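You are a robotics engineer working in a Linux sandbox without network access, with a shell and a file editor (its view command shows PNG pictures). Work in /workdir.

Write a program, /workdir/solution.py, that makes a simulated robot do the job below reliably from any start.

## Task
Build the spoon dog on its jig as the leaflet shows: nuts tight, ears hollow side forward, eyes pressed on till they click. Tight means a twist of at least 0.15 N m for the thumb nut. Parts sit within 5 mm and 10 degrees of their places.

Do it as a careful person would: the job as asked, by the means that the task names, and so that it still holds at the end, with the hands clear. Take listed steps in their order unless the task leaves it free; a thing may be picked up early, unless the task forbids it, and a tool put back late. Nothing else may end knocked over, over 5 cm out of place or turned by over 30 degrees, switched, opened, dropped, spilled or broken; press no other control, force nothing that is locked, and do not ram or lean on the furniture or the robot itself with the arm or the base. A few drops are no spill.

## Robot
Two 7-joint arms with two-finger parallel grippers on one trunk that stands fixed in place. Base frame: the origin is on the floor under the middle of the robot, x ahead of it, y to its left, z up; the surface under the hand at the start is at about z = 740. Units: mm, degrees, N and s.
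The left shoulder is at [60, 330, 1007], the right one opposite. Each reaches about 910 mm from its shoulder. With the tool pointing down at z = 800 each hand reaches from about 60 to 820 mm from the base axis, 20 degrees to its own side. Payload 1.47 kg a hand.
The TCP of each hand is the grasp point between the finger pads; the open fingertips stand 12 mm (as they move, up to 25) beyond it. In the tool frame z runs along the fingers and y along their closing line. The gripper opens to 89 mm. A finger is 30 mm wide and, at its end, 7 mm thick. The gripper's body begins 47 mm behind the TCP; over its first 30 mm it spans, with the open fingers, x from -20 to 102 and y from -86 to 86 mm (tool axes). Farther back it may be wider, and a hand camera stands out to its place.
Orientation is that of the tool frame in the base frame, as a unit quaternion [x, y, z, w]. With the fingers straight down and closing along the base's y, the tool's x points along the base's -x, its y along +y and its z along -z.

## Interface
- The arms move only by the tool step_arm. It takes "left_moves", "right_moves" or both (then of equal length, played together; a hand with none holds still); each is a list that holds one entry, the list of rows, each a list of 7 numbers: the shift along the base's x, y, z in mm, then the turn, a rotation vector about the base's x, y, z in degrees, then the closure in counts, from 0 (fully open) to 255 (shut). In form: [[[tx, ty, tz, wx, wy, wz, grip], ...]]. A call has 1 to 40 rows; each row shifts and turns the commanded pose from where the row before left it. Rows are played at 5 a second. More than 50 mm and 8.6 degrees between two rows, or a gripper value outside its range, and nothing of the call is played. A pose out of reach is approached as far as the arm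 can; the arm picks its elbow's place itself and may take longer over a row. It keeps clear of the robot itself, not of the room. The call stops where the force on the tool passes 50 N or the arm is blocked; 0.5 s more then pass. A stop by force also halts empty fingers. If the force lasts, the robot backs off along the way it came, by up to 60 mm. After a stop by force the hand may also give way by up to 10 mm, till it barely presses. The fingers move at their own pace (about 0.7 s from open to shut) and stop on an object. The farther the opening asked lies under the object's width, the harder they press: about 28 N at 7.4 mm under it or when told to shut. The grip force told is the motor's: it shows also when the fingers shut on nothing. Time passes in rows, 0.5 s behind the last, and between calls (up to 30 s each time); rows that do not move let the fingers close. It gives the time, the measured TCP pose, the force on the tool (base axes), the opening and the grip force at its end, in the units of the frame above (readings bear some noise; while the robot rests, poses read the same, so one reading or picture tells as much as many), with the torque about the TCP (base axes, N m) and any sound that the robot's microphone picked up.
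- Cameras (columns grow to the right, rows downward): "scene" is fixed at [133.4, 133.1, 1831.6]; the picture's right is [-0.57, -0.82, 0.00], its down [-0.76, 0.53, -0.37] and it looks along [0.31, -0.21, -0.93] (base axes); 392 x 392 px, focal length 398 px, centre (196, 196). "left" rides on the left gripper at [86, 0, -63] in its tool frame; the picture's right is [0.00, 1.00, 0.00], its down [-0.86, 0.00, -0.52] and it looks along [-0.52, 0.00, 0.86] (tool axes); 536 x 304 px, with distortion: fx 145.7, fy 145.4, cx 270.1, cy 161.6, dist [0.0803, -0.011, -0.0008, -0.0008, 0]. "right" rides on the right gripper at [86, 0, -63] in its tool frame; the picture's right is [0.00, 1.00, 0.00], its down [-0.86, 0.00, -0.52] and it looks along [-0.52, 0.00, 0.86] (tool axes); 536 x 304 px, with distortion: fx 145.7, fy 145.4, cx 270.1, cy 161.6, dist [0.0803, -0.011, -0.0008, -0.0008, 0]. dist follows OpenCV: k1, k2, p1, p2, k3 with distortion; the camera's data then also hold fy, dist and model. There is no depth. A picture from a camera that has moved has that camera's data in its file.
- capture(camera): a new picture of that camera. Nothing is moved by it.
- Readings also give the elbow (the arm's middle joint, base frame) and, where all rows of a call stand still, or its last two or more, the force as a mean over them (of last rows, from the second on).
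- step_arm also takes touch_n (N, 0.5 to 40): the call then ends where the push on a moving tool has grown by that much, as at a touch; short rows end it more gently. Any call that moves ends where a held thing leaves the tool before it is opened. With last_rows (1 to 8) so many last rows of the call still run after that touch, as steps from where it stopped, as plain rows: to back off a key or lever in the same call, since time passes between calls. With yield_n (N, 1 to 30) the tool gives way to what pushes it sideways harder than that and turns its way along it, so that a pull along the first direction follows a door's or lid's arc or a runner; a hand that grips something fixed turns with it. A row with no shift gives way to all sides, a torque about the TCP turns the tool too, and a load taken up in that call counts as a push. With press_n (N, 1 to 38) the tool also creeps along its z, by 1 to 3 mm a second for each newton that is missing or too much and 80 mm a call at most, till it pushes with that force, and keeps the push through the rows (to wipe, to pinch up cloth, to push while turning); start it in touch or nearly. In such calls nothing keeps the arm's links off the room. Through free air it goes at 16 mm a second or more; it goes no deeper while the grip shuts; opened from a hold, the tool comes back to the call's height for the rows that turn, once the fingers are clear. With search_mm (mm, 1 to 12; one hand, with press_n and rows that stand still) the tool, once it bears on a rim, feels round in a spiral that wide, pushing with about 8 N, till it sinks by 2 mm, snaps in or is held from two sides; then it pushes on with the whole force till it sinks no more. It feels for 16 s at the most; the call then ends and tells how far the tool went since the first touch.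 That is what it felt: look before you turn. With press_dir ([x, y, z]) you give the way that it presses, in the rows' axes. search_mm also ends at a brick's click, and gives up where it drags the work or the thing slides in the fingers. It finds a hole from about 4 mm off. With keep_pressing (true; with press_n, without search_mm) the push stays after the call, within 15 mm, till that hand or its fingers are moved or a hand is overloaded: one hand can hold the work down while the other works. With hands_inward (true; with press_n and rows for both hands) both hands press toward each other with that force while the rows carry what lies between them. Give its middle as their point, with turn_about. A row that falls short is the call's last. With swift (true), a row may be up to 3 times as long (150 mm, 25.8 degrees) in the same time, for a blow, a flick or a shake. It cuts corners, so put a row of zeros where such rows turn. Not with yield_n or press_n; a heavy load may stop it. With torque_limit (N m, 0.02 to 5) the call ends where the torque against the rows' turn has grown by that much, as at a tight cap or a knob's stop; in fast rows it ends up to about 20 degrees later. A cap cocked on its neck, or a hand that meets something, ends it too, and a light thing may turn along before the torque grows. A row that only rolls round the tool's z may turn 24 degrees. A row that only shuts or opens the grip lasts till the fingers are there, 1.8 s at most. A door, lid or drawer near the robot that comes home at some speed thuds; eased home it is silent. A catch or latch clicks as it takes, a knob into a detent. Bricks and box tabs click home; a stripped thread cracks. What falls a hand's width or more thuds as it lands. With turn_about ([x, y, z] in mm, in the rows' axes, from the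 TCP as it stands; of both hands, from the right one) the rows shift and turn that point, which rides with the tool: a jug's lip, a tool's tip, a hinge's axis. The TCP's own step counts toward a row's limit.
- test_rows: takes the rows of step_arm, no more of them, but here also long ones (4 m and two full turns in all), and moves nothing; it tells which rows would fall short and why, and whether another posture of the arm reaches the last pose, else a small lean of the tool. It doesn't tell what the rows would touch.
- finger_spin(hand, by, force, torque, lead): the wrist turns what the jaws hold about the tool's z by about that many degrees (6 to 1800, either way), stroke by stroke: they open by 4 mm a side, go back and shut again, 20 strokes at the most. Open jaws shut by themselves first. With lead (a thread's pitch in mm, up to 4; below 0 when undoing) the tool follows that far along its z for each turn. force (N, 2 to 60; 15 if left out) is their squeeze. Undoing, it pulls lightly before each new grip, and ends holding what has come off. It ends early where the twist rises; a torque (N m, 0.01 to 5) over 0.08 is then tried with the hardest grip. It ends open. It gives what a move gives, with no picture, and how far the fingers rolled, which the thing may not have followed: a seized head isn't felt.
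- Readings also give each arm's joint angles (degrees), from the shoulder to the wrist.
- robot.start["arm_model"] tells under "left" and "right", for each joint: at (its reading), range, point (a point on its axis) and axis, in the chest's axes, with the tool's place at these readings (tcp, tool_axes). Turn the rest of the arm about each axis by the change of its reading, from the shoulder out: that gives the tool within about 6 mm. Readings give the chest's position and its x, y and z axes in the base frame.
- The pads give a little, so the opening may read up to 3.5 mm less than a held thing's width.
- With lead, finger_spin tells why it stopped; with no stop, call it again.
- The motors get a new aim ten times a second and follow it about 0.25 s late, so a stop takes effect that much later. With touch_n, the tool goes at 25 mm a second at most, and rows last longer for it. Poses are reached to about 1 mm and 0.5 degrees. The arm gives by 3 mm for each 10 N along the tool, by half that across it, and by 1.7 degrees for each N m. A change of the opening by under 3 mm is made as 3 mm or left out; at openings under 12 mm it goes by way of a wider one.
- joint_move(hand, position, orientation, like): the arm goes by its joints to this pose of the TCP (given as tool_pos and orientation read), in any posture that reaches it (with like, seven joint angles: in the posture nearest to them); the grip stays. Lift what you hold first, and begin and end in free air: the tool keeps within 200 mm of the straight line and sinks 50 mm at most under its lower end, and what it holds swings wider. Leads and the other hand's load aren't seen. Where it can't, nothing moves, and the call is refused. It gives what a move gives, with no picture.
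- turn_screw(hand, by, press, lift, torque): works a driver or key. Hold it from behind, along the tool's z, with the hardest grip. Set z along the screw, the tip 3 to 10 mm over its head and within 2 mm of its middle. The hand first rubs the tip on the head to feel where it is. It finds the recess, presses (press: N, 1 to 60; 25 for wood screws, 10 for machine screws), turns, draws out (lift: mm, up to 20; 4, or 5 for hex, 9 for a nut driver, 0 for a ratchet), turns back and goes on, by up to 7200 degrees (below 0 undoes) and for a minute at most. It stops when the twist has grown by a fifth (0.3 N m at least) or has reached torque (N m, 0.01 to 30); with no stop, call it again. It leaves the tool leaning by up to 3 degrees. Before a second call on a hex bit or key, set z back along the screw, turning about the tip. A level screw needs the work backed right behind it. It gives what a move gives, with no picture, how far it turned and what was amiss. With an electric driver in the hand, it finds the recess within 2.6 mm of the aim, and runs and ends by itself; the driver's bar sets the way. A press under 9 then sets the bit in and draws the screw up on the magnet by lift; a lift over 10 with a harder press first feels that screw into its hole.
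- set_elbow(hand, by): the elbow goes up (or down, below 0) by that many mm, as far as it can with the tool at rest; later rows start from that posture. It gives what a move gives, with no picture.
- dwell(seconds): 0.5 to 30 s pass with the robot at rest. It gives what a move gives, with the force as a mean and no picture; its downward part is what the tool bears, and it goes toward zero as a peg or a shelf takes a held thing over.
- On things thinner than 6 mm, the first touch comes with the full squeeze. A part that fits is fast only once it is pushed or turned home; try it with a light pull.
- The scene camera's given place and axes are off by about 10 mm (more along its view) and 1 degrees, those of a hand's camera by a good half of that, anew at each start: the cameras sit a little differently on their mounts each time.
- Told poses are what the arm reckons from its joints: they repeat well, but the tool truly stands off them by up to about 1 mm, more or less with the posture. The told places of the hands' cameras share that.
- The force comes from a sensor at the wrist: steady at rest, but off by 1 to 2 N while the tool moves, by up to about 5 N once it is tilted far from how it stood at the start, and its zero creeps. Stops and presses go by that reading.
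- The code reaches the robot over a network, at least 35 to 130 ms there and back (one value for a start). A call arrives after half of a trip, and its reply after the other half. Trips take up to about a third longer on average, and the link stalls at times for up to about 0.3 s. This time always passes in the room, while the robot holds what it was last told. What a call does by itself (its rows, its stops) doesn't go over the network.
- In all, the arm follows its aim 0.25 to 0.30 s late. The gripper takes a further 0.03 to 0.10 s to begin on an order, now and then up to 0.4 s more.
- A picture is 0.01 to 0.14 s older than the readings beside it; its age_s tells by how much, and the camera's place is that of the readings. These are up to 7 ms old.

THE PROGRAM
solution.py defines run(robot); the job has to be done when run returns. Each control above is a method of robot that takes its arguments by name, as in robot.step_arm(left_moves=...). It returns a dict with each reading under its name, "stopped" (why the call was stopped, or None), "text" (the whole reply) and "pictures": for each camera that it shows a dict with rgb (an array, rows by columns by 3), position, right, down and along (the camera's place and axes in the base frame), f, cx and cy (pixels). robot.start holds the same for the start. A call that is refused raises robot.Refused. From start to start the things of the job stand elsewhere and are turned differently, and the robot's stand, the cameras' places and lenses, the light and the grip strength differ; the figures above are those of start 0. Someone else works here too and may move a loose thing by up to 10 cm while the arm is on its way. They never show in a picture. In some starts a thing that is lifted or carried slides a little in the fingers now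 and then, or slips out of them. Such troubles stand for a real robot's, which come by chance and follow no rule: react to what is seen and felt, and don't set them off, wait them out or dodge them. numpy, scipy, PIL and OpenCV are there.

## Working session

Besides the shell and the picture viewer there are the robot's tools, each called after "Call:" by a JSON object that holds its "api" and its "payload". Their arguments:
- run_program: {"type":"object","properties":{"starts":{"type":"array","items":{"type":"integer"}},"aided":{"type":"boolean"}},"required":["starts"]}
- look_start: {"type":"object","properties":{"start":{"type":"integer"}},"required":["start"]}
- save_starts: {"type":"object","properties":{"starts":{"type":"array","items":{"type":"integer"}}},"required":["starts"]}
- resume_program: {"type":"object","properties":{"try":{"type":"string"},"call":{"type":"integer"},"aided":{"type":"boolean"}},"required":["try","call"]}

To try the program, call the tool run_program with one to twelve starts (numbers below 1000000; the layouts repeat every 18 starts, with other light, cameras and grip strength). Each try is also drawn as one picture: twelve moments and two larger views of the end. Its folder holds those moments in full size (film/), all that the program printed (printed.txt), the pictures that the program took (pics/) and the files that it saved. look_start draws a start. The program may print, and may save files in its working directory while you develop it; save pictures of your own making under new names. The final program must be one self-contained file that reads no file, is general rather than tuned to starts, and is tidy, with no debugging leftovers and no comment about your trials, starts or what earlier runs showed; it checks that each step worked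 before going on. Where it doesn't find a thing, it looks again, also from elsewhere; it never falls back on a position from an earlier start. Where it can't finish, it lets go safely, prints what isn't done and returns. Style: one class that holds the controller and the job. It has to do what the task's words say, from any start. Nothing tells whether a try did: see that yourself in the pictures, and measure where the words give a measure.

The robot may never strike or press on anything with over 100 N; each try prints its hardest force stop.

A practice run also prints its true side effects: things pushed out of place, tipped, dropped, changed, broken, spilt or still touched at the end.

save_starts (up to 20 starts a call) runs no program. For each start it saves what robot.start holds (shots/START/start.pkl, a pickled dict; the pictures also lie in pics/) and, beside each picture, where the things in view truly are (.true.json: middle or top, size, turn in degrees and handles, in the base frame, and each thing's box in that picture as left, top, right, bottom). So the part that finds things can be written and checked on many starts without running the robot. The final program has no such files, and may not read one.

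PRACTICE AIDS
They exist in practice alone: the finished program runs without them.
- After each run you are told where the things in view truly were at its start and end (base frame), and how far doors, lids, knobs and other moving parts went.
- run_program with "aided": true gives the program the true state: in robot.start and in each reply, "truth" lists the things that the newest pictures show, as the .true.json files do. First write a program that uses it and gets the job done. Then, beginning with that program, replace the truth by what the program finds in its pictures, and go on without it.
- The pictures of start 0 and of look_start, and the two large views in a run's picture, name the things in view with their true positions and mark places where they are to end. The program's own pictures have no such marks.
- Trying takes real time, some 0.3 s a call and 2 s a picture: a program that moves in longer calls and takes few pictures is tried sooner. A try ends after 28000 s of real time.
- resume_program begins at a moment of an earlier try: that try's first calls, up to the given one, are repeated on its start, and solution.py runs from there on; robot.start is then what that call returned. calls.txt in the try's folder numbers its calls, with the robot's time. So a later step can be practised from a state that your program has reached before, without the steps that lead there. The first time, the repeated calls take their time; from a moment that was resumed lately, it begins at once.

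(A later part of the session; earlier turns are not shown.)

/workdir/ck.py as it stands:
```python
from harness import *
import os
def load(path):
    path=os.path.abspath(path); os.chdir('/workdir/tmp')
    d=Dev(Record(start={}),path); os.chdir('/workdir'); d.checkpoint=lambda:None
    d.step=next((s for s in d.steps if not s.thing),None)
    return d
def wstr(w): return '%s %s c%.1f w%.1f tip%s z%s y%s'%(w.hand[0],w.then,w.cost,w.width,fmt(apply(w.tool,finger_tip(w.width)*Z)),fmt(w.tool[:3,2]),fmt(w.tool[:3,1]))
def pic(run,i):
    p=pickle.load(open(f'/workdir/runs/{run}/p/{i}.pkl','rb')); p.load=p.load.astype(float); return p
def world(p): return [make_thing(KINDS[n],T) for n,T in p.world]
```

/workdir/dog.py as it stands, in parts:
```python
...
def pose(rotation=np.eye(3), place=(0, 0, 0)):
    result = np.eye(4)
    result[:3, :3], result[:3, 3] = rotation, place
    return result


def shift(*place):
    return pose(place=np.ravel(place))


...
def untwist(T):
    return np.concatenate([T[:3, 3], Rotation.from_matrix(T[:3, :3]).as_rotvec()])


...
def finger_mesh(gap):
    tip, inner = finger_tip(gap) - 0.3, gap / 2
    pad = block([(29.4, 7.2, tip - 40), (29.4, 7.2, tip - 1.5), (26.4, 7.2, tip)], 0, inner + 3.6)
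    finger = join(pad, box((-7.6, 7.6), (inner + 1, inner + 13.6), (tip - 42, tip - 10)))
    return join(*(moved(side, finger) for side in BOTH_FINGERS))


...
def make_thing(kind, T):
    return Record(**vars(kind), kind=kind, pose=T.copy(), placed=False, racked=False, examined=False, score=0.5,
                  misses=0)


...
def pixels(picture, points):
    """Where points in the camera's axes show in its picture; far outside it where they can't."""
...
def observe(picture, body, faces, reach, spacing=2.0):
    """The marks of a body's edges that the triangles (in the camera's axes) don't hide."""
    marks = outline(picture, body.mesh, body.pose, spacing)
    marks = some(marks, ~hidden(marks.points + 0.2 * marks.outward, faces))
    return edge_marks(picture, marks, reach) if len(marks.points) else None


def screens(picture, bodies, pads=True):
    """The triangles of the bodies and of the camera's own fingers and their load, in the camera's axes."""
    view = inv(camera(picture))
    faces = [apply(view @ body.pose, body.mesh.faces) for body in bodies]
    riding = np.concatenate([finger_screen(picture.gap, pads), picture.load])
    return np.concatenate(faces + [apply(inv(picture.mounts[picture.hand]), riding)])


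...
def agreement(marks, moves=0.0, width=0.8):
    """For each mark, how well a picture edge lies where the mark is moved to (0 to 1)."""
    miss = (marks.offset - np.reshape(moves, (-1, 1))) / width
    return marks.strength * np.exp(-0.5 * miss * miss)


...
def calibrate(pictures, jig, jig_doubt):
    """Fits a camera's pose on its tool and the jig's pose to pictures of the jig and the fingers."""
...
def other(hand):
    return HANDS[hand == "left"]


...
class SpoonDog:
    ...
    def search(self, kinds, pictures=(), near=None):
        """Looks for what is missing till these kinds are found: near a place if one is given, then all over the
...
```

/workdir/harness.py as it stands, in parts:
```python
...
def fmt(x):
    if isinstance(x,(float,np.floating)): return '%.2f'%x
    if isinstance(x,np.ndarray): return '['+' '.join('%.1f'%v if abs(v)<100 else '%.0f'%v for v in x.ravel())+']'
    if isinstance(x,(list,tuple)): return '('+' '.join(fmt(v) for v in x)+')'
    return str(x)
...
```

```bash
cd /workdir; export OPENBLAS_NUM_THREADS=1 OMP_NUM_THREADS=1; cat > tmp/c2.py <<'E'
from ck import *
import sys,time
r=sys.argv[1]; H=sys.argv[2]
pics=[pic(r,i) for i in range(14)]; m0={h:v.copy() for h,v in pics[13].mounts.items()}; J0=world(pics[13])[0].pose
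def run(hand,J,first,doubt,m=None,show=None):
    mounts={h:v.copy() for h,v in m0.items()}
    if m is not None: mounts[hand]=m.copy()
    own=[Record(**{**vars(p),'mounts':mounts,'slack':np.eye(4)}) for p in pics if p.hand==hand]
    jig=make_thing(JIG,J); t=time.time()
    if first: s0=fit(own[-4:],jig,np.array(first))
    s=calibrate(own,jig,np.array(doubt))
    per=[]
    for p in own:
        fingers=Record(mesh=finger_mesh(p.gap),pose=p.told@p.slack)
        for b in (jig,fingers):
            k=observe(p,b,screens(p,[jig,fingers],pads=False),3,3.0)
            per.append(agreement(k).max(1).mean() if k is not None else 0)
    print(hand,round(s,3),fmt(untwist(inv(MOUNT)@mounts[hand])*[1,1,1,57.3,57.3,57.3]),fmt(jig.pose[:3,3]),'jig',np.round(100*np.array(per[::2])),'fingers',np.round(100*np.array(per[1::2])))
    if show:
        tiles=[]
        for p in own[-4:]:
            Zm=2; im=cv2.resize(p.rgb,None,fx=Zm,fy=Zm,interpolation=cv2.INTER_CUBIC)
            fingers=Record(mesh=finger_mesh(p.gap),pose=p.told@p.slack)
            for b,c in ((jig,(255,0,0)),(fingers,(0,255,0))):
                k=observe(p,b,screens(p,[jig,fingers],pads=False),3,3.0)
                if k is not None:
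                    for x,y in (pixels(p,k.points)+.5)*Zm-.5: im[int(round(y)),int(round(x))]=c
            tiles.append(im[:,100:972])
        cv2.imwrite(show,np.vstack([np.hstack(tiles[:2]),np.hstack(tiles[2:])])[...,::-1])
    return jig.pose
J={h:run(h,J0,[6,6,4,.3,.3,1.5],[4,4,1.5,.1,.1,1],show='tmp/v.png' if h==H else None) for h in HANDS}
for dz in range(-30,31,6):
    print(dz,end=' '); run(H,J[other(H)],None,[.5,.5,.2,.1,.1,.2],m0[H]@shift(0,0,dz))
E
./py tmp/c2.py 053_start134 left
```

```text
left 0.523 [-3.3 0.9 -13.3 0.5 -0.2 0.2] [572 153 743] jig [47. 47. 47. 53. 47. 56. 49.] fingers [61. 65. 60. 67. 63. 60. 56.]
right 0.621 [1.6 -8.3 -2.2 -0.3 -0.0 -0.3] [569 153 752] jig [56. 62. 66. 66. 55. 64. 67.] fingers [67. 61. 58. 66. 58. 54. 67.]
-30 left 0.456 [-1.4 1.4 -22.3 0.1 -0.3 -0.1] [570 153 752] jig [47. 48. 48. 56. 52. 55. 49.] fingers [22. 29. 28. 24. 23. 14. 23.]
-24 left 0.456 [-1.5 1.5 -22.4 0.1 -0.3 -0.2] [570 153 752] jig [47. 48. 47. 56. 52. 56. 49.] fingers [24. 29. 28. 26. 23. 14. 23.]
-18 left 0.457 [-1.5 1.4 -22.2 0.1 -0.3 -0.2] [570 153 752] jig [47. 48. 48. 56. 52. 55. 49.] fingers [22. 29. 27. 26. 23. 14. 23.]
-12 left 0.462 [-4.7 2.3 -22.9 0.1 -0.1 0.5] [570 153 752] jig [47. 49. 47. 56. 51. 56. 51.] fingers [19. 29. 20. 26. 26. 23. 17.]
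-6 left 0.476 [-3.3 5.8 -21.4 0.6 -0.2 0.1] [570 153 752] jig [47. 48. 46. 55. 52. 55. 44.] fingers [40. 39. 36. 42. 39. 36. 31.]
0 left 0.504 [-3.2 1.0 -14.0 0.3 -0.3 0.0] [571 153 749] jig [45. 46. 48. 53. 45. 54. 45.] fingers [58. 61. 55. 61. 61. 62. 53.]
6 left 0.502 [-3.1 0.9 -14.0 0.3 -0.3 0.0] [571 153 749] jig [46. 45. 49. 53. 45. 53. 45.] fingers [58. 61. 56. 62. 61. 62. 53.]
12 left 0.502 [-3.2 0.9 -14.0 0.3 -0.3 0.0] [571 153 749] jig [45. 46. 49. 53. 46. 53. 45.] fingers [57. 61. 55. 61. 61. 62. 53.]
18 left 0.222 [-5.6 0.4 -2.4 0.1 0.1 0.2] [569 153 752] jig [36. 32. 21. 14. 18. 23. 19.] fingers [23. 20. 22. 23. 25. 26. 19.]
24 left 0.173 [-2.0 -0.5 11.8 0.1 0.1 1.0] [568 152 751] jig [28. 23. 12. 12. 13. 19. 14.] fingers [20. 22. 25. 23. 12. 16. 18.]
30 left 0.174 [-3.0 -2.6 15.9 0.1 0.3 0.3] [569 152 752] jig [28. 22. 11. 13. 12. 17. 12.] fingers [23. 24. 26. 25. 12. 14. 21.]
```

View /workdir/tmp/v.png

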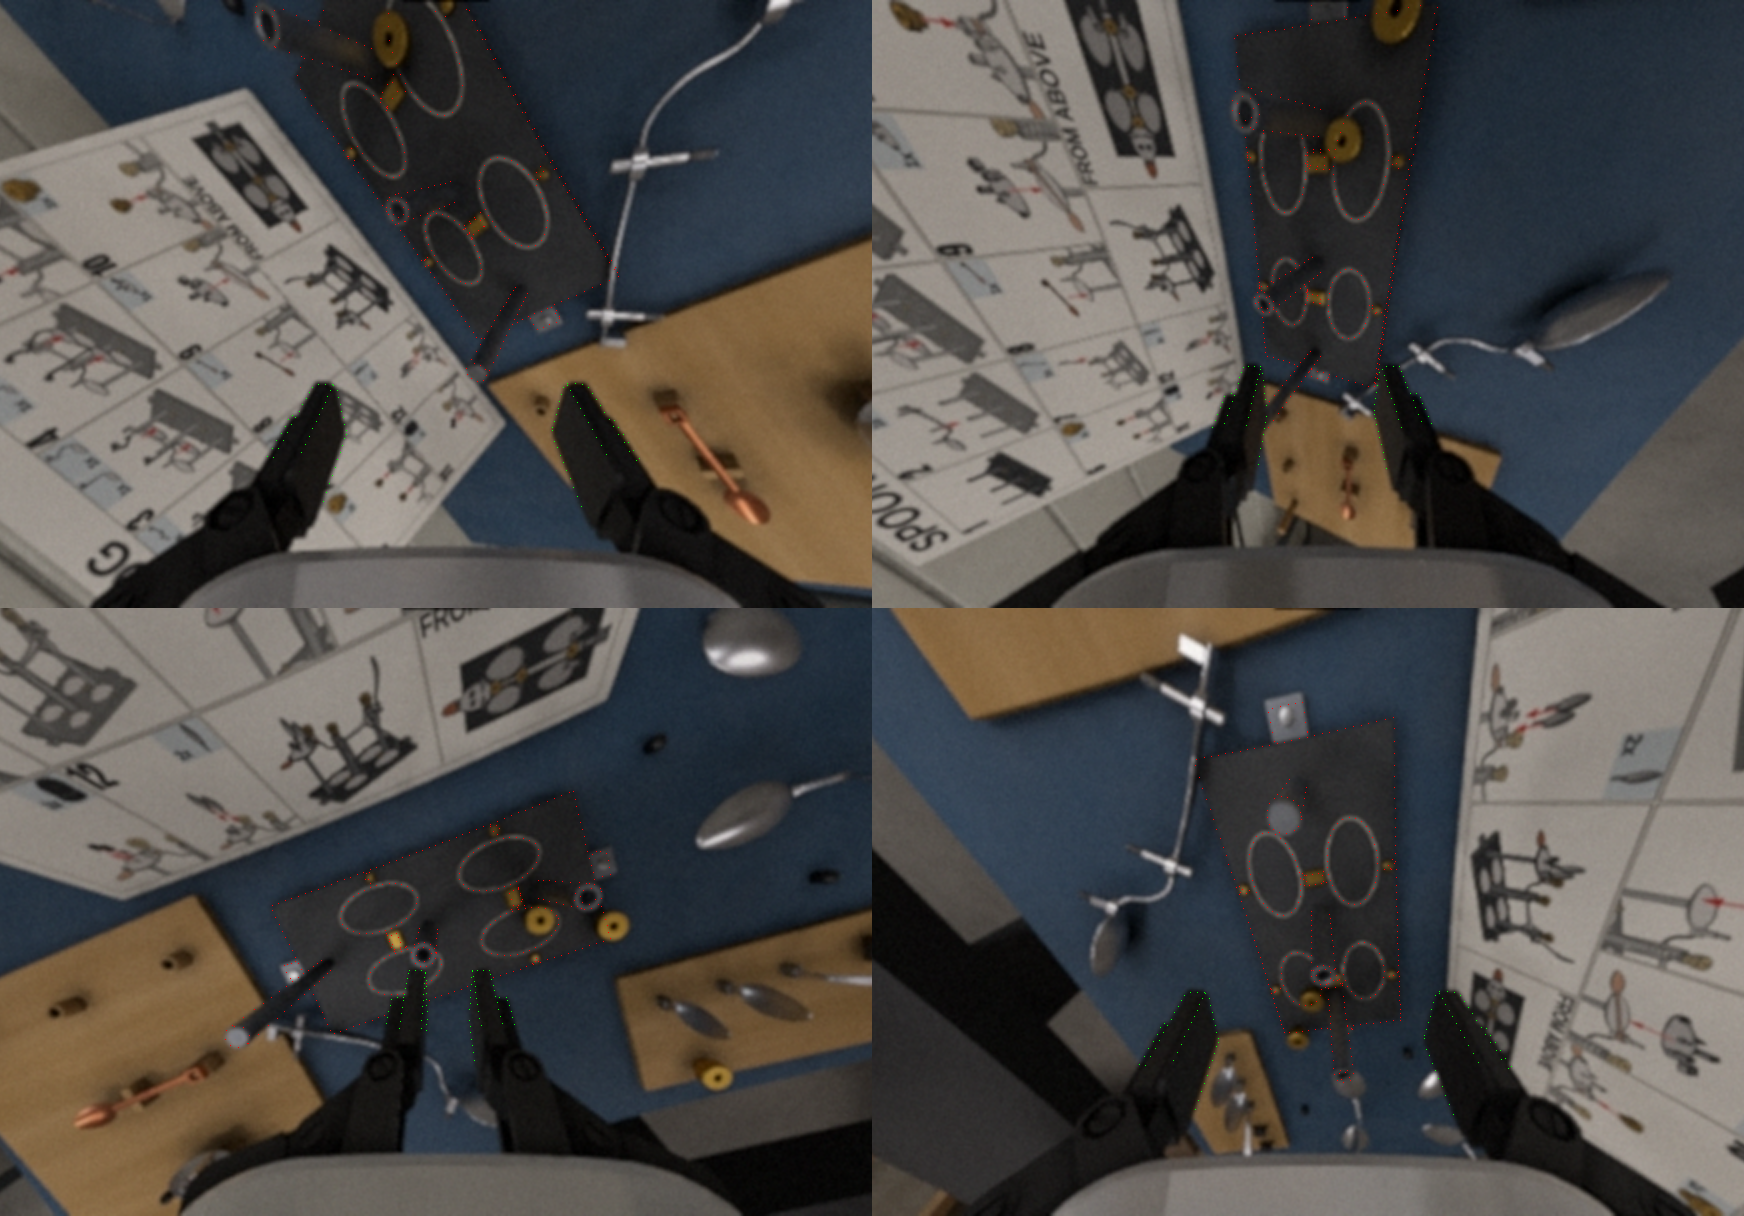

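Call:
{"api": "save_starts", "payload": {"starts": [134,135,141]}}

```text
shots/134: start.pkl, pics/000_scene.true.json, pics/000_right.true.json, pics/000_left.true.json
shots/135: start.pkl, pics/000_scene.true.json, pics/000_right.true.json, pics/000_left.true.json
shots/141: start.pkl, pics/000_scene.true.json, pics/000_right.true.json, pics/000_left.true.json
```

```bash
cd /workdir; export OPENBLAS_NUM_THREADS=1 OMP_NUM_THREADS=1; cat > tmp/c3.py <<'E'
from ck import *
import glob
np.set_printoptions(precision=2)
for f in sorted(glob.glob('shots/*/start.pkl'),key=lambda f:int(f.split('/')[1])):
    s=pickle.load(open(f,'rb')); out=[]
    for h in HANDS:
        shot=s['pictures'][h]
        T=pose(Rotation.from_quat(s[h+'_orientation']).as_matrix(),s[h+'_tool_pos'])
        C=pose(Rotation.from_matrix(np.column_stack([shot["right"], shot["down"], shot["along"]])).as_matrix(),shot['position'])
        out+= [untwist(inv(MOUNT)@inv(T)@C)*[1,1,1,57.3,57.3,57.3], round(shot['f'],1), round(shot['fy'],1), shot['cx'],shot['cy'],shot['dist'][:2]]
    print(f.split('/')[1],*out)
E
./py tmp/c3.py
```

```text
0 [ 0.17 -0.03 -0.14  0.01  0.02  0.08] 145.7 145.4 270.1 161.6 [ 0.08 -0.01] [-0.67  0.12  0.19 -0.05  0.04  0.04] 145.7 145.4 270.1 161.6 [ 0.08 -0.01]
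1 [-0.33 -0.33  0.15 -0.11 -0.01  0.07] 145.7 145.4 270.1 161.6 [ 0.08 -0.01] [-0.2  -0.71 -0.51 -0.09  0.   -0.01] 145.7 145.4 270.1 161.6 [ 0.08 -0.01]
2 [ 0.47  0.02  0.36 -0.02  0.01  0.01] 145.7 145.4 270.1 161.6 [ 0.08 -0.01] [-0.3   0.76  0.14  0.03  0.   -0.02] 145.7 145.4 270.1 161.6 [ 0.08 -0.01]
3 [-0.13  0.09  0.05 -0.05 -0.09  0.09] 145.7 145.4 270.1 161.6 [ 0.08 -0.01] [-0.6   0.05 -0.09 -0.07 -0.03  0.07] 145.7 145.4 270.1 161.6 [ 0.08 -0.01]
4 [ 0.07 -0.06  0.35 -0.06 -0.03 -0.06] 145.7 145.4 270.1 161.6 [ 0.08 -0.01] [-0.07  0.17  0.1  -0.13 -0.08 -0.06] 145.7 145.4 270.1 161.6 [ 0.08 -0.01]
5 [ 0.2  -0.58 -0.   -0.03 -0.02  0.  ] 145.7 145.4 270.1 161.6 [ 0.08 -0.01] [ 0.5  -0.22 -0.32 -0.09 -0.06 -0.03] 145.7 145.4 270.1 161.6 [ 0.08 -0.01]
6 [-0.1  -0.39  0.2  -0.02 -0.12 -0.04] 145.7 145.4 270.1 161.6 [ 0.08 -0.01] [ 0.15 -0.45 -0.66 -0.07 -0.04 -0.02] 145.7 145.4 270.1 161.6 [ 0.08 -0.01]
7 [-0.07 -0.68 -0.09 -0.17 -0.05  0.01] 145.7 145.4 270.1 161.6 [ 0.08 -0.01] [ 0.77 -0.82 -0.38 -0.18 -0.08  0.09] 145.7 145.4 270.1 161.6 [ 0.08 -0.01]
8 [ 0.3  -0.27  0.07 -0.06 -0.1  -0.06] 145.7 145.4 270.1 161.6 [ 0.08 -0.01] [-0.33  0.2  -0.08 -0.07 -0.14 -0.04] 145.7 145.4 270.1 161.6 [ 0.08 -0.01]
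9 [ 0.    0.07  0.27  0.01  0.02 -0.05] 145.7 145.4 270.1 161.6 [ 0.08 -0.01] [-0.73 -0.34  0.12 -0.05  0.06 -0.04] 145.7 145.4 270.1 161.6 [ 0.08 -0.01]
10 [-0.4  -0.1   0.17 -0.15  0.12 -0.  ] 145.7 145.4 270.1 161.6 [ 0.08 -0.01] [-0.1  -0.8  -0.6  -0.17  0.05  0.02] 145.7 145.4 270.1 161.6 [ 0.08 -0.01]
11 [-0.13 -0.64  0.08  0.1  -0.06  0.02] 145.7 145.4 270.1 161.6 [ 0.08 -0.01] [ 0.3  -0.69 -0.41  0.07 -0.05 -0.04] 145.7 145.4 270.1 161.6 [ 0.08 -0.01]
12 [-0.33 -0.34  0.12 -0.03  0.06 -0.03] 145.7 145.4 270.1 161.6 [ 0.08 -0.01] [-0.1  -0.84 -0.16  0.01  0.05 -0.03] 145.7 145.4 270.1 161.6 [ 0.08 -0.01]
13 [ 0.3  -0.21  0.02 -0.05 -0.01 -0.07] 145.7 145.4 270.1 161.6 [ 0.08 -0.01] [ 0.45 -0.99 -0.15 -0.15 -0.06 -0.1 ] 145.7 145.4 270.1 161.6 [ 0.08 -0.01]
14 [-0.07 -0.18 -0.14 -0.04 -0.06  0.  ] 145.7 145.4 270.1 161.6 [ 0.08 -0.01] [ 0.37 -0.55 -0.45 -0.08  0.05  0.05] 145.7 145.4 270.1 161.6 [ 0.08 -0.01]
15 [ 0.07 -0.44  0.    0.    0.03 -0.05] 145.7 145.4 270.1 161.6 [ 0.08 -0.01] [ 0.63 -0.01 -0.32 -0.03 -0.06 -0.11] 145.7 145.4 270.1 161.6 [ 0.08 -0.01]
16 [ 0.03 -0.39  0.5   0.04 -0.03 -0.04] 145.7 145.4 270.1 161.6 [ 0.08 -0.01] [ 0.03  0.57  0.22  0.06 -0.01 -0.03] 145.7 145.4 270.1 161.6 [ 0.08 -0.01]
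17 [ 0.03 -0.34 -0.21 -0.03  0.02  0.01] 145.7 145.4 270.1 161.6 [ 0.08 -0.01] [ 0.57  0.09  0.09 -0.01  0.03  0.03] 145.7 145.4 270.1 161.6 [ 0.08 -0.01]
134 [-0.1   0.17 10.77 -0.01  0.08 -0.05] 145.7 145.4 270.1 161.6 [ 0.08 -0.01] [-0.43 -0.29 -0.29 -0.05  0.14 -0.01] 145.7 145.4 270.1 161.6 [ 0.08 -0.01]
135 [ 0.1  -0.22 -0.02  0.02  0.04 -0.04] 145.7 145.4 270.1 161.6 [ 0.08 -0.01] [-0.16  0.52  0.97 -0.01  0.04  0.01] 145.7 145.4 270.1 161.6 [ 0.08 -0.01]
141 [ 0.17 -0.41  0.1  -0.05 -0.03 -0.02] 145.7 145.4 270.1 161.6 [ 0.08 -0.01] [ 0.2   0.53  0.09 -0.05  0.04 -0.08] 145.7 145.4 270.1 161.6 [ 0.08 -0.01]
```

```bash
cd /workdir; export OPENBLAS_NUM_THREADS=1 OMP_NUM_THREADS=1; head -c 1500 runs/053_start134/calls.log; cat > tmp/c4.py <<'E'
from ck import *
import re,sys,glob
np.set_printoptions(precision=2)
for r in sys.argv[1:]:
    L={}
    for l in open(f'runs/{r}/calls.log'):
        L[int(l.split()[0])]=l
    out={h:[] for h in HANDS}
    for i in range(0,len(glob.glob(f'runs/{r}/p/*.pkl')),2):
        p=pic(r,i); n=max(k for k in L if k<=p.n); l=L[n]
        m=re.search(p.hand+r'_tool_pos: \[([^\]]*)\]',l); q=re.search(p.hand+r'_orientation: \[([^\]]*)\]',l)
        if not m: continue
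        T=pose(Rotation.from_quat(eval(q[1])).as_matrix(),eval(m[1]))
        out[p.hand].append(untwist(inv(T)@p.told)*[1,1,1,57.3,57.3,57.3])
    for h in HANDS: print(r,h,len(out[h]),np.median(out[h],0),np.std(out[h],0),np.array(out[h])[:3,:3].ravel())
E
./py tmp/c4.py 053_start134 053_start135 053_start141
```

```text
2 step_arm {} "clock: 3.5\nleft_tool_pos: [374.7, 112.6, 1139.9]\nleft_orientation: [0.0, 1.0, 0.0, 0.001]\nleft_ft_force: [-0.2, 0.2, 0.0]\nleft_ft_torque: [-0.02, -0.03, 0.0]\nleft_finger_gap: 88.8\nleft_gripper_force: 0.0\nleft_joint angles: [51.2, -17.4, -13.2, 105.8, -4.0, 91.2, -141.5]\nleft_elbow: [45.0, 368.0, 1302.0]\nright_tool_pos: [352.6, -466.0, 1087.5]\nright_orientation: [0.676, 0.737, 0.001, -0.001]\nright_ft_force: [0.4, 0.2, 0.0]\nright_ft_torque: [-0.04, 0.06, 0.0]\nright_finger_gap: 88.8\nright_gripper_force: 0.2\nright_joint angles: [28.8, -40.6, -36.0, 123.7, -22.3, 91.0, -95.6]\nright_elbow: [-63.9, -433.0, 1257.0]\nright joints allow a turn about the tool's z of: [360.0, -140.0]\nchest position: [0.1, -0.1, 1007.1]\nchest axes: [[1.0, 0.0, 0.0], [0.0, 1.0, 0.0], [0.0, 0.0, 1.0]]"
3 set_elbow {'hand': 'right', 'by': np.float64(29.87895331821801)} 'clock: 4.9\nleft_tool_pos: [374.7, 112.6, 1139.9]\nleft_orientation: [0.0, 1.0, 0.0, 0.001]\nleft_ft_force: [-0.2, 0.3, -0.3]\nleft_ft_torque: [-0.04, -0.03, 0.0]\nleft_finger_gap: 88.8\nleft_gripper_force: 0.1\nleft_joint angles: [51.2, -17.4, -13.2, 105.8, -4.0, 91.2, -141.5]\nleft_elbow: [45.0, 368.0, 1302.0]\nright_tool_pos: [352.7, -465.8, 1087.1]\nright_orientation: [0.674, 0.738, 0.0, -0.001]\nright_ft_force: [0.2, 0.3, 0.3]\nright_ft_torque: [-0.04, 0.02, 0.0]\nright_finger_gap: 88.8\nright_gripper_force: 0.1\nright_joint angles: [0.0, -32.0, -18.0, 124.8, -9.4, 86.1, -109.9]\nright_elbow: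 [-53.1, -345053_start134 left 46 [-5.26 -0.01  8.9  -0.01 -0.04 -0.05] [0.3  0.26 0.21 0.07 0.05 0.06] [-5.83  0.32  8.81 -5.03  0.21  9.07 -5.58 -0.05  8.59]
053_start134 right 28 [ 0.01  0.37 -0.36  0.   -0.04 -0.08] [0.38 0.42 0.28 0.06 0.07 0.05] [-0.18 -0.18 -1.02  0.44 -0.4  -0.54  0.05  0.54 -0.26]
053_start135 left 41 [ 0.16 -0.11  0.12  0.   -0.06 -0.03] [0.31 0.33 0.22 0.05 0.05 0.04] [ 0.47  0.53  0.25 -0.31  0.4  -0.18 -0.13 -0.02  0.17]
053_start135 right 73 [ 0.02  0.07  0.58  0.01 -0.04 -0.03] [0.65 0.43 0.31 0.05 0.05 0.05] [-1.37 -0.25  0.61 -1.11  0.67  0.89  0.48  0.35  0.93]
053_start141 left 63 [ 0.01  0.16  0.04 -0.   -0.04 -0.05] [0.22 0.26 0.19 0.06 0.05 0.05] [-0.    0.37 -0.11  0.05  0.3  -0.07 -0.14  0.38  0.1 ]
053_start141 right 62 [ 0.49 -0.13 -0.08 -0.01 -0.03 -0.06] [0.41 0.46 0.27 0.06 0.05 0.05] [-0.1   0.71 -0.13 -0.32  0.71 -0.28  0.79 -0.27  0.14]
```

```bash
cd /workdir; sed -n 1,240p src/j_job.py
```

```text
    # ------------------------------------------------------------ taking and leaving things

    def side_views(self, hand, base, away):
        """Two tool poses beside the given one that show what is before the fingers from different sides."""
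        offsets = np.array(list(itertools.product((-50, -25, 0), (-45, -25, 0, 25, 45), (0, 25, 55))), float)
        moves = offsets @ np.array([base[:3, 0], base[:3, 1], away])
        tools = np.array([shift(move * share) @ base for move in moves for share in (0.25, 0.5, 0.75, 1)] + [base])
        clear = self.tool_room(hand, tools)
        joints, awkward = inverse(self.arms[hand], np.concatenate([tools[3::4], [base]]))
        fine = (clear[:-1].reshape(-1, 4).min(1) > min(12, clear[-1] - 2)) & np.isfinite(awkward[:-1])
        fine &= np.abs(joints[:-1] - joints[-1]).max(1) < 60
        if not fine.any():
            return base, base
        return [tools[3::4][np.where(fine, offsets @ [-0.6, side, -0.4], -np.inf).argmax()] for side in (1, -1)]

    def come_up_to(self, hand, target, away, short):
        """Brings the tool to that many mm short of a pose, by way of places that show it from different sides.
        Returns the pictures from these places."""
        near, base = shift(away * short) @ target, shift(away * (short + 25)) @ target
        if np.isinf(inverse(self.arms[hand], base[None])[1][0]):
            base = near
        first, second = self.side_views(hand, base, away)
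        self.travel(hand, first, 2)
        pictures = [self.picture(hand)]
        for way in ((base, second), (base, near)):
            self.line(hand, *way, stride=20.0, rest=2)
            pictures.append(self.picture(hand))
        return pictures

    def beside(self, thing):
        """All else that may hide a thing from a camera, the fingers that hold something included."""
        fingers = [make_thing(make_kind("fingers", finger_mesh(self.gap(hand)), 9.0), self.tool(hand))
                   for hand in HANDS if self.held[hand]]
        return [each for each in self.things if each is not thing] + fingers

    def locate(self, pictures, thing, T):
        """The pose, near the given one, that a loose or held thing has in close pictures."""
        seen = make_thing(thing.kind, T)
        level = stands(seen) and not self.holder(thing)
        doubt = np.array([2.5, 2.5, 1.5, *((0.4, 0.4, 2.5) if level else (3, 3, 4))])
        if len(thing.likes) > 1 and not level:
            doubt[3:] = 8
        score = fit(pictures, seen, doubt, self.beside(thing), rounds=4)
        self.note("locate", thing.name, score, "was", thing.score, untwist(inv(T) @ seen.pose) * [1, 1, 1, 57.3, 57.3, 57.3])
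        if score < min(0.33, 0.6 * thing.score):
            raise Lost(thing, f"the {thing.name} isn't where it was")
        if len(thing.likes) > 1:
            lean = Rotation.align_vectors(seen.pose[:3, 2], T[:3, 2])[0].as_matrix()
            return pose(lean @ T[:3, :3], middle_of(seen)) @ shift(-thing.middle)
        return seen.pose

    def take(self, thing, way, T):
        """Closes a hand on a thing that has about that pose."""
        hand, giver, tip = way.hand, self.holder(thing), finger_tip(way.width)
        self.shape_hand(hand, opening(way.width))
        points = apply(inv(way.tool), thing.points)
        depth = tip - points[(np.abs(points[:, 0]) < 20) & (np.abs(points[:, 1]) < way.width / 2 + 12), 2].min()
        short = min(depth, 40) + 10
        T = self.locate(self.come_up_to(hand, T @ way.tool, -(T @ way.tool)[:3, 2], short), thing, T)
        target = over_floor(T @ way.tool, way.width, self.things) if way.low else T @ way.tool
        if not giver:
            thing.pose, near = T, around(self.obstacles(hand, thing), target[:3, 3])
            if self.room(target[None], opening(way.width), near)[0] < -1.5:
                raise Trouble(f"no room for the fingers at the {thing.name}")
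        self.line(hand, target @ shift(0, 0, 5 - short), stride=5.0)
        if way.low:
            self.feel(hand, target @ shift(0, 0, 5), 3.0, 1.5)
        else:
            self.feel(hand, target, 5.0, 4.0)
        self.note("at grasp", thing.name, (inv(target) @ self.tool(hand))[:3, 3])
        if (inv(target) @ self.tool(hand))[2, 3] < -2.5:
            self.line(hand, self.tool(hand) @ shift(0, 0, -short))
            raise Lost(thing, f"the fingers met something at the {thing.name}")
        self.set_gap(hand, 0.0)
        self.note("closed", self.gap(hand), "for", way.width, self.readings[hand + "_ft_force"])
        least = way.width - 4.5 if len(thing.likes) > 1 and way.then != "put down" else 0.8
        if not least < self.gap(hand) < way.width + 3.2:
            self.let_go(hand, short, way.width)
            raise Lost(thing, f"the fingers didn't close on the {thing.name}")
        in_hand = inv(self.tool(hand)) @ T
        thing.in_hand = shift(0, -apply(in_hand, way.centre)[1], 0) @ in_hand
        width = thing.width if giver else None
        thing.width, thing.centre, thing.gap, thing.misses = way.width, way.centre, self.gap(hand), 0
        self.held[hand], thing.pose, thing.down = thing, self.tool(hand) @ thing.in_hand, -self.tool(hand)[2, :3]
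        if giver:
            self.let_go(giver, 50, width)

    def let_go(self, hand, distance, width):
        """Opens the fingers and draws them back."""
        self.held[hand] = None
        self.set_gap(hand, opening(width))
        backs = [self.tool(hand) @ shift(0, 0, -length) for length in (distance, distance / 2, 12)]
        reached = np.isfinite(inverse(self.arms[hand], np.array(backs), self.joints(hand))[1])
        self.line(hand, backs[reached.argmax() if reached.any() else -1], stride=8.0)

    def lift(self, hand):
        """Raises what a hand has just taken: straight out of a rest, else from under the dog and slantwise away
        from what is near it."""
        thing, out = self.held[hand], self.way_from_under(self.held[hand])
        tools = np.array([shift(share * out) @ self.tool(hand) for share in np.linspace(0.2, 1, 9)])
        if out.any() and self.room(tools, self.gap(hand), thinned(self.obstacles(hand), 3.0)).min() > 0:
            self.line(hand, tools[-1], stride=4.0)
        ways = [Z] + [unit(turn(Z, yaw)[:3, 0] + rise * Z) for rise in (1.2, 0.4) for yaw in range(0, 360, 45)]
        lengths = (8, 13, 18, 24, 30, 37, 45)[2 * thing.racked:]
        tools = np.array([shift(way * length) @ self.tool(hand) for way in ways for length in lengths])
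        clear = self.tool_room(hand, tools).reshape(len(ways), -1).clip(None, 12)
        free = clear[0].min() > 6 and clear[0, 2:].min() > 10
        worth = clear.min(1) + 0.4 * clear[:, -1] + 2 * (np.arange(len(ways)) == 0)
        best = 0 if free or thing.racked else worth.argmax()
        self.note("lift", best, clear[0].min(), clear[best].min(), clear[best, -1])
        thing.racked = False
        self.line(hand, shift(ways[best] * (18 if free else 45)) @ self.tool(hand), stride=6.0)

    def watch(self, hand):
        """The other hand's pictures of what a hand holds, from sides square to its own camera's."""
        thing, pictures = self.held[hand], []
        points = apply(thing.in_hand, thinned(thing.points, thing.radius))
        sides_seen = [unit((self.tool(hand) @ MOUNT)[:3, 3] - middle_of(thing))]

        def dislike(tools, sides):
            eyes = (inv(self.tool(hand)) @ tools @ MOUNT)[:, None, None, :3, 3]
            sights = points[:, None] + unit(eyes - points[:, None]) * np.vstack([5, 12, 22, 35, 55, 80, 110])
            screened = hand_distance(sights.reshape(-1, 3), self.gap(hand)).reshape(sights.shape[:3]).min(2) < 0
            return 6 * screened.mean(1) + 5 * ((sides @ np.transpose(sides_seen)) ** 2).sum(1)

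        self.shape_hand(other(hand), 60.0)
        for _ in range(2):
            with contextlib.suppress(Blocked):
                pictures.append(self.look_at(other(hand), middle_of(thing), 115 + 0.6 * thing.radius, dislike))
                sides_seen.append(unit(camera(pictures[-1])[:3, 3] - middle_of(thing)))
                self.note("watch", sides_seen[-1] * 10, norm(camera(pictures[-1])[:3, 3] - middle_of(thing)), "own", sides_seen[0] * 10)
        self.park(other(hand))
        return pictures

    def measure_hold(self, hand, own, watched):
        """Fits the pose that a thing has in the hand, where it may have slid, to that hand's own pictures and the
        other hand's; returns how far it was off."""
        thing, tool = self.held[hand], self.tool(hand)
        pictures = [Record(**{**vars(picture), "told": tool, "load": picture.load[:0]}) for picture in own] + watched
        axes, others = tool @ shift(apply(thing.in_hand, thing.centre)), self.beside(thing)

        def refit(T, doubt=(0.8, 0.5, 0.8, 1.5, 2, 1.5)):
            guess = make_thing(thing.kind, T)
            guess.score = fit(pictures, guess, np.array(doubt), others, axes, rounds=4)
            return guess

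        seen = refit(thing.pose)
        self.note("  first fit", seen.score)
        for drop, swing in sorted(itertools.product((0, 7, 14, 21), (0, -10, 10, -20, 20, -30, 30)), key=norm):
            slide = shift(drop * thing.down) @ turn(Y, np.degrees(swing / max(thing.radius, 40)))
            guess = refit(axes @ slide @ inv(axes) @ thing.pose, (1.5, 0.6, 3, 2.5, 7 if thing.radius > 12 else 3, 4))
            if guess.score > max((1.3 if swing else 1.1) * seen.score, seen.score + max(guess.marks, 25) ** -0.5):
                seen = refit(guess.pose)
            if seen.score > 0.5 or not watched:
                break
        change = apart(thing.kind, seen.pose, thing.pose)
        self.note("in hand", thing.name, drop, swing, seen.score, seen.marks,
                  apply(inv(tool) @ seen.pose, thing.centre) - apply(thing.in_hand, thing.centre), untwist(inv(tool) @ seen.pose @ inv(thing.in_hand))[3:] * 57.3)
        if seen.score < 0.3:
            thing.misses += 1
            raise Trouble(f"the {thing.name} can't be made out in the fingers")
        thing.pose, thing.in_hand = seen.pose, inv(tool) @ seen.pose
        thing.misses += 0.4 * (change > 3)
        return change

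    def set_aside(self, hand, goal):
        """Sets what a hand holds down on the table, from a little above."""
        thing = self.held[hand]
        target = goal @ inv(thing.in_hand)
        self.line(hand, shift(0, 0, 12) @ target, stride=6.0)
        self.feel(hand, shift(0, 0, -4) @ target, 3.0, 1.5)
        self.note("set down", thing.name, (inv(goal) @ thing.pose)[:3, 3])
        self.let_go(hand, 40, thing.width)
        if thing.misses or not (stands(thing) and thing.pose[2, 2] > 0):
            self.look_closely(thing)

    def put_down(self, hand):
        """Feels what a hand holds down onto the table, however it may sit in the fingers."""
        thing = self.held[hand]
        self.park(other(hand))
        turns = np.array([facing((0, 0, 0), 0, lean) @ turn(Z, roll) for lean in (0, 25, 50)
                          for roll in range(0, 360, 90 if lean else 360)])
        riding = np.concatenate([apply(thing.in_hand, thing.points), hand_points(round(self.gap(hand)))])
        turns[:, 2, 3] = 30 - apply(turns, riding)[..., 2].min(1)
        points = thinned(self.obstacles(hand, with_other=False), 8.0)
        for goals in self.places_aside(thing, turns @ thing.in_hand):
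            tools = goals @ inv(thing.in_hand)
            cost = self.posture_cost(hand, tools, points)[0] + apply(goals, thing.middle[None])[:, 0, 2] / 6
            cost[(self.tool_room(hand, tools) < 10) | (self.tool_room(hand, shift(0, 0, -22) @ tools) < 5)] = np.inf
            if np.isfinite(cost).any():
                self.travel(hand, tools[cost.argmin()])
                self.feel(hand, shift(0, 0, -60) @ self.tool(hand), 3.0, 3.0)
                return self.let_go(hand, 60, thing.width + 15)
        raise Trouble(f"no room to put the {thing.name} down")

    def shake_out(self, hand):
        """Opens shut fingers low over the table: a small thing that has slipped may lie behind their pads."""
        self.held[hand] = thing = make_thing(EYE, self.tool(hand))
        thing.in_hand, thing.gap, thing.width = shift(0, 0, finger_tip(0) - 12), 0.0, 60.0
        with contextlib.suppress(Trouble):
            self.put_down(hand)
        self.note("shaken out", hand, self.gap(hand))
        self.held[hand] = None

    def nudge(self, way):
        """Pushes a thing along the floor with the shut fingers' tips."""
        hand, thing = way.hand, way.thing
        self.note("nudge", thing.name, hand, way.cost, way.move, "z", way.start[:3, 2], "x", way.start[:3, 0])
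        self.shape_hand(hand, 0.0)
        seen = self.locate(self.come_up_to(hand, way.start, -way.start[:3, 2], 30), thing, thing.pose)
        start = shift(((apply(seen, thing.middle) - middle_of(thing)) * [1, 1, 0]).clip(-2, 2)) @ way.start
        self.line(hand, start @ shift(0, 0, -22), stride=5.0)
        if not self.feel(hand, start @ shift(0, 0, -4), 3.0, 3.0):
            met = self.feel(hand, shift(0, 0, -2.5) @ start, 3.0, 1.0)
            start = shift(0, 0, 1.5) @ self.tool(hand) if met else start
            self.line(hand, start, stride=1.0)
            self.note("  at start", met, self.tool(hand)[:3, 3] - way.start[:3, 3])
            self.feel(hand, shift(way.push) @ start, 4.0, 3.0)
            self.note("  pushed", self.tool(hand)[:3, 3] - start[:3, 3], self.force(hand))
            thing.pose = shift(self.tool(hand)[:3, 3] - start[:3, 3]) @ thing.pose
            self.feel(hand, start, 4.0, 4.0)
        self.line(hand, self.tool(hand) @ shift(0, 0, -45), stride=6.0)
        self.set_gap(hand, 6.0)
        raise Lost(thing, f"the {thing.name} had to be pushed from where it lay")

    def carry_out(self, way):
        """Does the next move of a plan: pushes its thing, takes it, sets it down or passes it on."""
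        hand, thing = way.hand, way.thing
        if way.then == "nudge":
            self.park(other(hand))
            return self.nudge(way)
        self.note("way", thing.name, hand, way.then, way.cost, "width", way.width, "tip", apply(way.tool, finger_tip(way.width) * Z),
                  "z", way.tool[:3, 2], "leans", [round(angle((T @ way.tool)[:3, 2], -Z)) for T in way.poses])
        self.park(other(hand))
        if not self.held[hand]:
            self.take(thing, way, way.poses[0])
            thing.misses = MOST_MISSES * (way.then == "put down")
            return self.lift(hand)
        halt = way.meeting if way.then == "pass" else shift(0, 0, 30) @ way.poses[-1]
```

```bash
cd /workdir; sed -n 240,470p src/j_job.py; sed -n 640,660p src/j_job.py; grep -n "MOUNT" src/*.py | cut -c1-150
```

```text
        halt = way.meeting if way.then == "pass" else shift(0, 0, 30) @ way.poses[-1]
        self.travel(hand, halt @ inv(thing.in_hand), 2)
        if self.measure_hold(hand, [self.picture(hand)], self.watch(hand)) > 3:
            return
        if way.then == "pass":
            self.take(thing, way.taker, thing.pose)
        else:
            self.set_aside(hand, way.poses[-1])

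    # ------------------------------------------------------------ mounting

    def align(self, pictures, support):
        """Fits the pose that a support has for the hand that took the pictures, and carries the dog along."""
        before, turns = support.pose, [1.0, 1.0, 3.0]
        if support.kind is not SKULL:
            support.pose = pose(self.jig.pose[:3, :3], middle_of(support)) @ shift(-support.middle)
            turns = [0.03, 0.03, 0.1]
        score = fit(pictures, support, np.array([1.8, 1.8, 1.2, *turns]),
                    [each for each in self.things if each not in self.held.values()], rounds=4)
        change = shift(middle_of(support) - apply(before, support.middle))
        self.note("align", support.name, score, support.marks, untwist(inv(before) @ support.pose) * [1, 1, 1, 57.3, 57.3, 57.3])
        if score < 0.22:
            support.pose = before
            raise Trouble(f"the {support.name} isn't as it should be")
        for thing in self.things:
            if thing is not support and support.kind is not SKULL and (thing.placed or thing is self.jig):
                thing.pose = change @ thing.pose

    def agree_on(self, pictures, support):
        """Shifts pictures so that they show a support where it is known to be."""
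        for picture in pictures:
            seen = make_thing(support.kind, support.pose)
            score = fit([picture], seen, np.array([1.2, 1.2, 1.2, 0.02, 0.02, 0.02]), self.beside(support))
            self.note("  agree", score, seen.marks, middle_of(support) - middle_of(seen))
            if score > 0.25:
                picture.told = shift(middle_of(support) - middle_of(seen)) @ picture.told
        return pictures

    def press(self, hand, force, rows=9, aside=(0, 0)):
        """Pushes down with that force, aslant by as much as the arm gives outward under it, and moves aside."""
        outward = unit((self.tool(hand)[:3, 3] - self.arms[hand].point[0]) * [1, 1, 0])
        self.play(hand, [[*np.divide(aside, 3), 0, 0, 0, 0, self.grip[hand]]] * 3 + self.still(hand, rows - 3),
                  press_n=force, press_dir=unit(-Z - 0.26 * outward).tolist())

    def off_seat(self, hand, goal):
        return self.held[hand].pose[:3, 3] - goal[:3, 3]

    def peck(self, hand, step, goal, spot):
        """Lowers the held part over a spot near its seat till it touches or is well in. Tells where it then is."""
        off = self.off_seat(hand, goal)
        rise = max(step.entry + 3.5 - off[2], 4.0 * (off[2] < step.entry + 1.5))
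        moves = [(0, 0, rise / 2), (0, 0, rise / 2), (*(spot - off[:2]), 0), (0, 0, 0)]
        self.play(hand, [[*move, 0, 0, 0, self.grip[hand]] for move in moves])
        self.feel(hand, shift(0, 0, step.inside - 4.5 - self.off_seat(hand, goal)[2]) @ self.tool(hand), 3.0, 1.0)
        self.note("  peck", spot, self.off_seat(hand, goal))
        return self.off_seat(hand, goal)

    def find_way_in(self, hand, step, goal):
        """Pecks about over a seat till the held part goes in. A shallow seat is told by the height of its rim."""
        inside, tries = step.inside, []
        if step.finish != "rest":
            aside, sink = {"click": (4.0, 2.5), "screw": (5.0, 1.5)}[step.finish]
            inside = self.peck(hand, step, goal, np.array([0.0, aside]))[2] - sink
        reach = step.play + min(1.6 + 0.8 * self.held[hand].misses, 2.4)
        for _ in range(12):
            tries.append(self.peck(hand, step, goal, likeliest_hole(np.array(tries), step.play, reach)))
            if tries[-1][2] < inside:
                self.note("  in after", len(tries), step.name, tries[-1])
                return True
        return False

    def lower(self, hand, step, goal):
        """Lowers a part that has gone in onto its seat, working it free where it catches. Tells if it got there,
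        or so near that it settles by itself."""
        near, deep = 4.5 if step.kind is TONGUE else 2.8, 5.5 if step.kind is TAIL else 2.8
        for force in (3, 4, 6, 8, 4, 6, 8):
            before = self.off_seat(hand, goal)[2]
            met = self.feel(hand, shift(0, 0, -before - deep - 1) @ self.tool(hand), force, 2.0 if before > 8 else 1.0)
            short = self.off_seat(hand, goal)[2]
            self.note("  down", self.off_seat(hand, goal), met, self.readings[hand + "_ft_force"])
            if not met or short < 1.5 or short < near and before - short < 0.4:
                break
            if force == 8:
                self.play(hand, self.still(hand, 3), press_n=7, search_mm=2, press_dir=[0, 0, -1])
                self.note("  search", self.off_seat(hand, goal))
                self.press(hand, 1, 6)
        return -deep < self.off_seat(hand, goal)[2] < near

    def turn_nut(self, hand, turns):
        """Turns the held nut through these angles, counterclockwise from above."""
        tool, axis = self.tool(hand), shift(middle_of(self.held[hand]))
        tools = [axis @ turn(Z, degrees) @ inv(axis) @ tool for degrees in turns]
        self.play(hand, rows_along([tool, *tools], self.grip[hand], 2.0) + self.still(hand))

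    def start_thread(self, hand, hanging):
        """Turns a nut on its stud's tip and tells by a light pull whether the thread has caught: the pull is
        stopped, or the dog's weight is added to the force that the nut gave when it hung free. If not, the nut is
        turned back, so that it is sure to come away without the dog."""
        self.turn_nut(hand, (25, 50, 75, 50, 25, 0) if self.joints(hand)[6] < -90 else (-25, -50, -75))
        tool = self.tool(hand)
        stopped = self.feel(hand, shift(0, 0, 4.5) @ tool, 2.2, 1.0)
        self.play(hand, self.still(hand, 4))
        rise, pull = self.tool(hand)[2, 3] - tool[2, 3], hanging - self.force(hand)[2]
        self.note("  thread", stopped, rise, pull)
        if not stopped and pull < 0.7:
            self.turn_nut(hand, (25, 50, 75, 100))
            return False
        if max(rise, pull) > 1.0:
            self.feel(hand, shift(0, 0, -1) @ tool, max(pull, 1.0), 1.0)
        return True

    def insert(self, hand, step, goal):
        """Puts the held part on its seat, or as far as it goes by hand, from just over it."""
        over = shift(0, 0, step.entry + 14) @ goal @ inv(self.held[hand].in_hand)
        try:
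            self.line(hand, over, shift(0, 0, -10) @ over, stride=2.5, rest=4)
            hanging = self.force(hand)[2]
            if not self.find_way_in(hand, step, goal) or step.finish == "rest" and not self.lower(hand, step, goal):
                raise Trouble(f"the {step.name} stays {self.off_seat(hand, goal)[2]:.1f} mm off its seat")
            if step.finish == "screw" and not self.start_thread(hand, hanging):
                raise Trouble(f"the {step.name}'s thread hasn't caught")
        except Trouble:
            self.line(hand, shift(0, 0, over[2, 3] - self.tool(hand)[2, 3]) @ self.tool(hand), stride=5.0)
            raise

    def tighten(self, hand):
        """Spins a nut down its stud and tells whether it got tight."""
        for _ in range(5):
            reply = self.call("finger_spin", hand=hand, by=1800, force=20, torque=NUT_TORQUE, lead=PITCH)
            self.grip[hand] = counts(self.gap(hand))
            self.note("spin", reply.get("fingers rolled"), self.tool(hand)[:3, 3])
            if "torque asked for" in (reply["stopped"] or ""):
                return True
            if self.gap(hand) < 10:
                break
        return False

    def tighten_again(self, nut):
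        """Goes back to a nut on its stud, spins it on and tells whether it got tight."""
        ways = [way for hand in HANDS for way in self.cheapest(hand, nut, False, nut.pose @ nut.likes, True)]
        if not ways:
            return False
        way = min(ways, key=lambda way: way.cost)
        target = way.poses[0] @ way.tool
        self.park(other(way.hand))
        self.shape_hand(way.hand, opening(way.width))
        pictures = self.come_up_to(way.hand, target, Z, 30)
        fits = [make_thing(NUT, shift(0, 0, rise) @ nut.pose) for rise in (0, 4, 8)]
        seen = max(fits, key=lambda each: fit(pictures, each, np.array([2, 2, 2, 0.5, 0.5, 1]), self.beside(nut)))
        self.feel(way.hand, shift(middle_of(seen) - middle_of(nut)) @ target, 5.0, 3.0)
        self.set_gap(way.hand, 0.0)
        tight = self.tighten(way.hand)
        self.let_go(way.hand, 35, way.width)
        return tight

    def press_till_click(self, hand, forces):
        """Presses ever harder, and gives way to the sideways force, which would cock an eye on its pin."""
        start, zero, given = self.tool(hand)[2, 3], self.force(hand), np.zeros(2)
        for force in forces:
            if not self.clicked() and start - self.tool(hand)[2, 3] < 3:
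                aside = 0.7 * (self.force(hand) - zero)[:2].clip(-4, 4)
                self.press(hand, force, aside=aside)
                given += aside
                self.note("press", force, self.tool(hand)[2, 3] - start, self.force(hand) - zero)
        self.press(hand, 5, 12, -given)
        self.note("eased", self.tool(hand)[2, 3] - start, self.readings[hand + "_ft_force"])

    def press_from_above(self, eye):
        """Presses an eye that sits on its pin home with the shut fingers' tips."""
        top = middle_of(eye) + (eye.middle[2] + finger_tip(0)) * Z
        tools, choices = np.array([facing(top, yaw) for yaw in range(0, 360, 15)]), []
        for hand in HANDS:
            points = self.obstacles(hand, eye, with_other=False)
            awkward = self.posture_cost(hand, shift(0, 0, 25) @ tools, thinned(points, 12.0))[0]
            awkward -= self.room(tools, 0, around(points, top)).clip(None, 3)
            choices.append((awkward.min(), hand, tools[awkward.argmin()]))
        _, hand, target = min(choices, key=lambda choice: choice[0])
        self.park(other(hand))
        self.shape_hand(hand, 0.0)
        self.travel(hand, shift(0, 0, 25) @ target)
        self.line(hand, shift(0, 0, 8) @ target, stride=5.0)
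        if self.feel(hand, shift(0, 0, -3) @ target, 3.0, 1.0):
            self.note("tips", self.tool(hand)[:3, 3] - target[:3, 3])
            self.press_till_click(hand, (15, 22, 28, 33, 38, 38))
        self.line(hand, shift(0, 0, 30) @ target, stride=6.0)
        self.set_gap(hand, 20.0)

    def clicked(self):
        """Whether an eye was heard to click on, and not to pop off since."""
        heard = " ".join(self.sounds)
        return max(heard.rfind("snap"), heard.rfind("click")) > heard.rfind("pop")

    def mount(self, step, way):
        """Puts the part that a hand holds in its place, lets go and checks the result. Tells if it did: a part
        that has moved much in the fingers needs a new plan."""
        hand, thing, support = way.hand, way.thing, self.find(step.support)
        self.park(other(hand))
        like = inv(support.pose @ step.seat) @ way.poses[-1]
        pictures = self.come_up_to(hand, way.poses[-1] @ inv(thing.in_hand), Z, step.entry + 20)
        self.align(pictures, support)
        change = self.measure_hold(hand, pictures, self.agree_on(self.watch(hand), support))
        self.sounds, goal = [], support.pose @ step.seat @ like
        if len(thing.likes) > 1:
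            goal = goal @ turn(Z, heading(inv(goal) @ thing.pose) * goal[2, 2])
        if change > 8 or change > 2.5 and not self.cheapest(hand, thing, False, goal[None], step.finish == "screw"):
            return False
        self.insert(hand, step, goal)
        if step.finish == "click":
            self.press_till_click(hand, (12, 18, 23, 28))
        self.held[hand], thing.placed, step.thing = None, True, thing
        step.fast = self.tighten(hand) if step.finish == "screw" else step.finish == "rest" or self.clicked()
        thing.pose = support.pose @ step.seat
        self.let_go(hand, 35, thing.width)
        base, pictures = self.tool(hand), []
        for view in self.side_views(hand, base, Z):
            self.line(hand, base, view, rest=2)
            pictures.append(self.picture(hand))
        self.check(step, pictures)
        return True

    def shown_in_place(self, step, pictures):
        """How well the pictures bear out that a step's part is on its seat."""
        seen, others = make_thing(step.kind, step.thing.pose), [each for each in self.things if each is not step.thing]
        pivot = shift(seen.pose[:3, 3] + Z * (POST_TOP + 10) * (step.seat[2, 3] < 0))
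        score = fit(pictures, seen, np.array([1.0, 1.0, 2.0, 2.5, 2.5, 2.5]), others, pivot, rounds=4)
        self.note("inspect", step.name, score, seen.marks, middle_of(seen) - middle_of(step.thing), untwist(inv(step.thing.pose) @ seen.pose)[3:] * 57.3)
        return score

    def check(self, step, pictures):
        """Makes sure that a step's part is in its place and fast. One that isn't to be seen there is looked for;
        if it is nowhere else and was felt or heard to go home, it is taken to be hidden in its place."""
src/e_fit.py:5:MOUNT = pose(np.column_stack([Y, [-0.8563, 0, -0.5165], [-0.5165, 0, 0.8563]]), [86.0, 0.0, -63.3])
src/e_fit.py:21:                  load=np.zeros((0, 3, 3)), told=pose(axes, shot["position"]) @ inv(MOUNT),
src/h_robot.py:39:    backs = np.array([shift(-apply(MOUNT, turn(X, tilt)[:3, 2] * length))
src/h_robot.py:57:        self.mounts = {hand: MOUNT.copy() for hand in HANDS}
src/h_robot.py:437:        cost = cost + dislike(tools, unit((tools @ MOUNT)[:, :3, 3] - target))
src/h_robot.py:489:            self.note("calibration", hand, score, untwist(inv(MOUNT) @ self.mounts[hand]) * [1, 1, 1, 57.3, 57.3, 57.3], jig.pose[:
src/j_job.py:119:        sides_seen = [unit((self.tool(hand) @ MOUNT)[:3, 3] - middle_of(thing))]
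src/j_job.py:122:            eyes = (inv(self.tool(hand)) @ tools @ MOUNT)[:, None, None, :3, 3]
```

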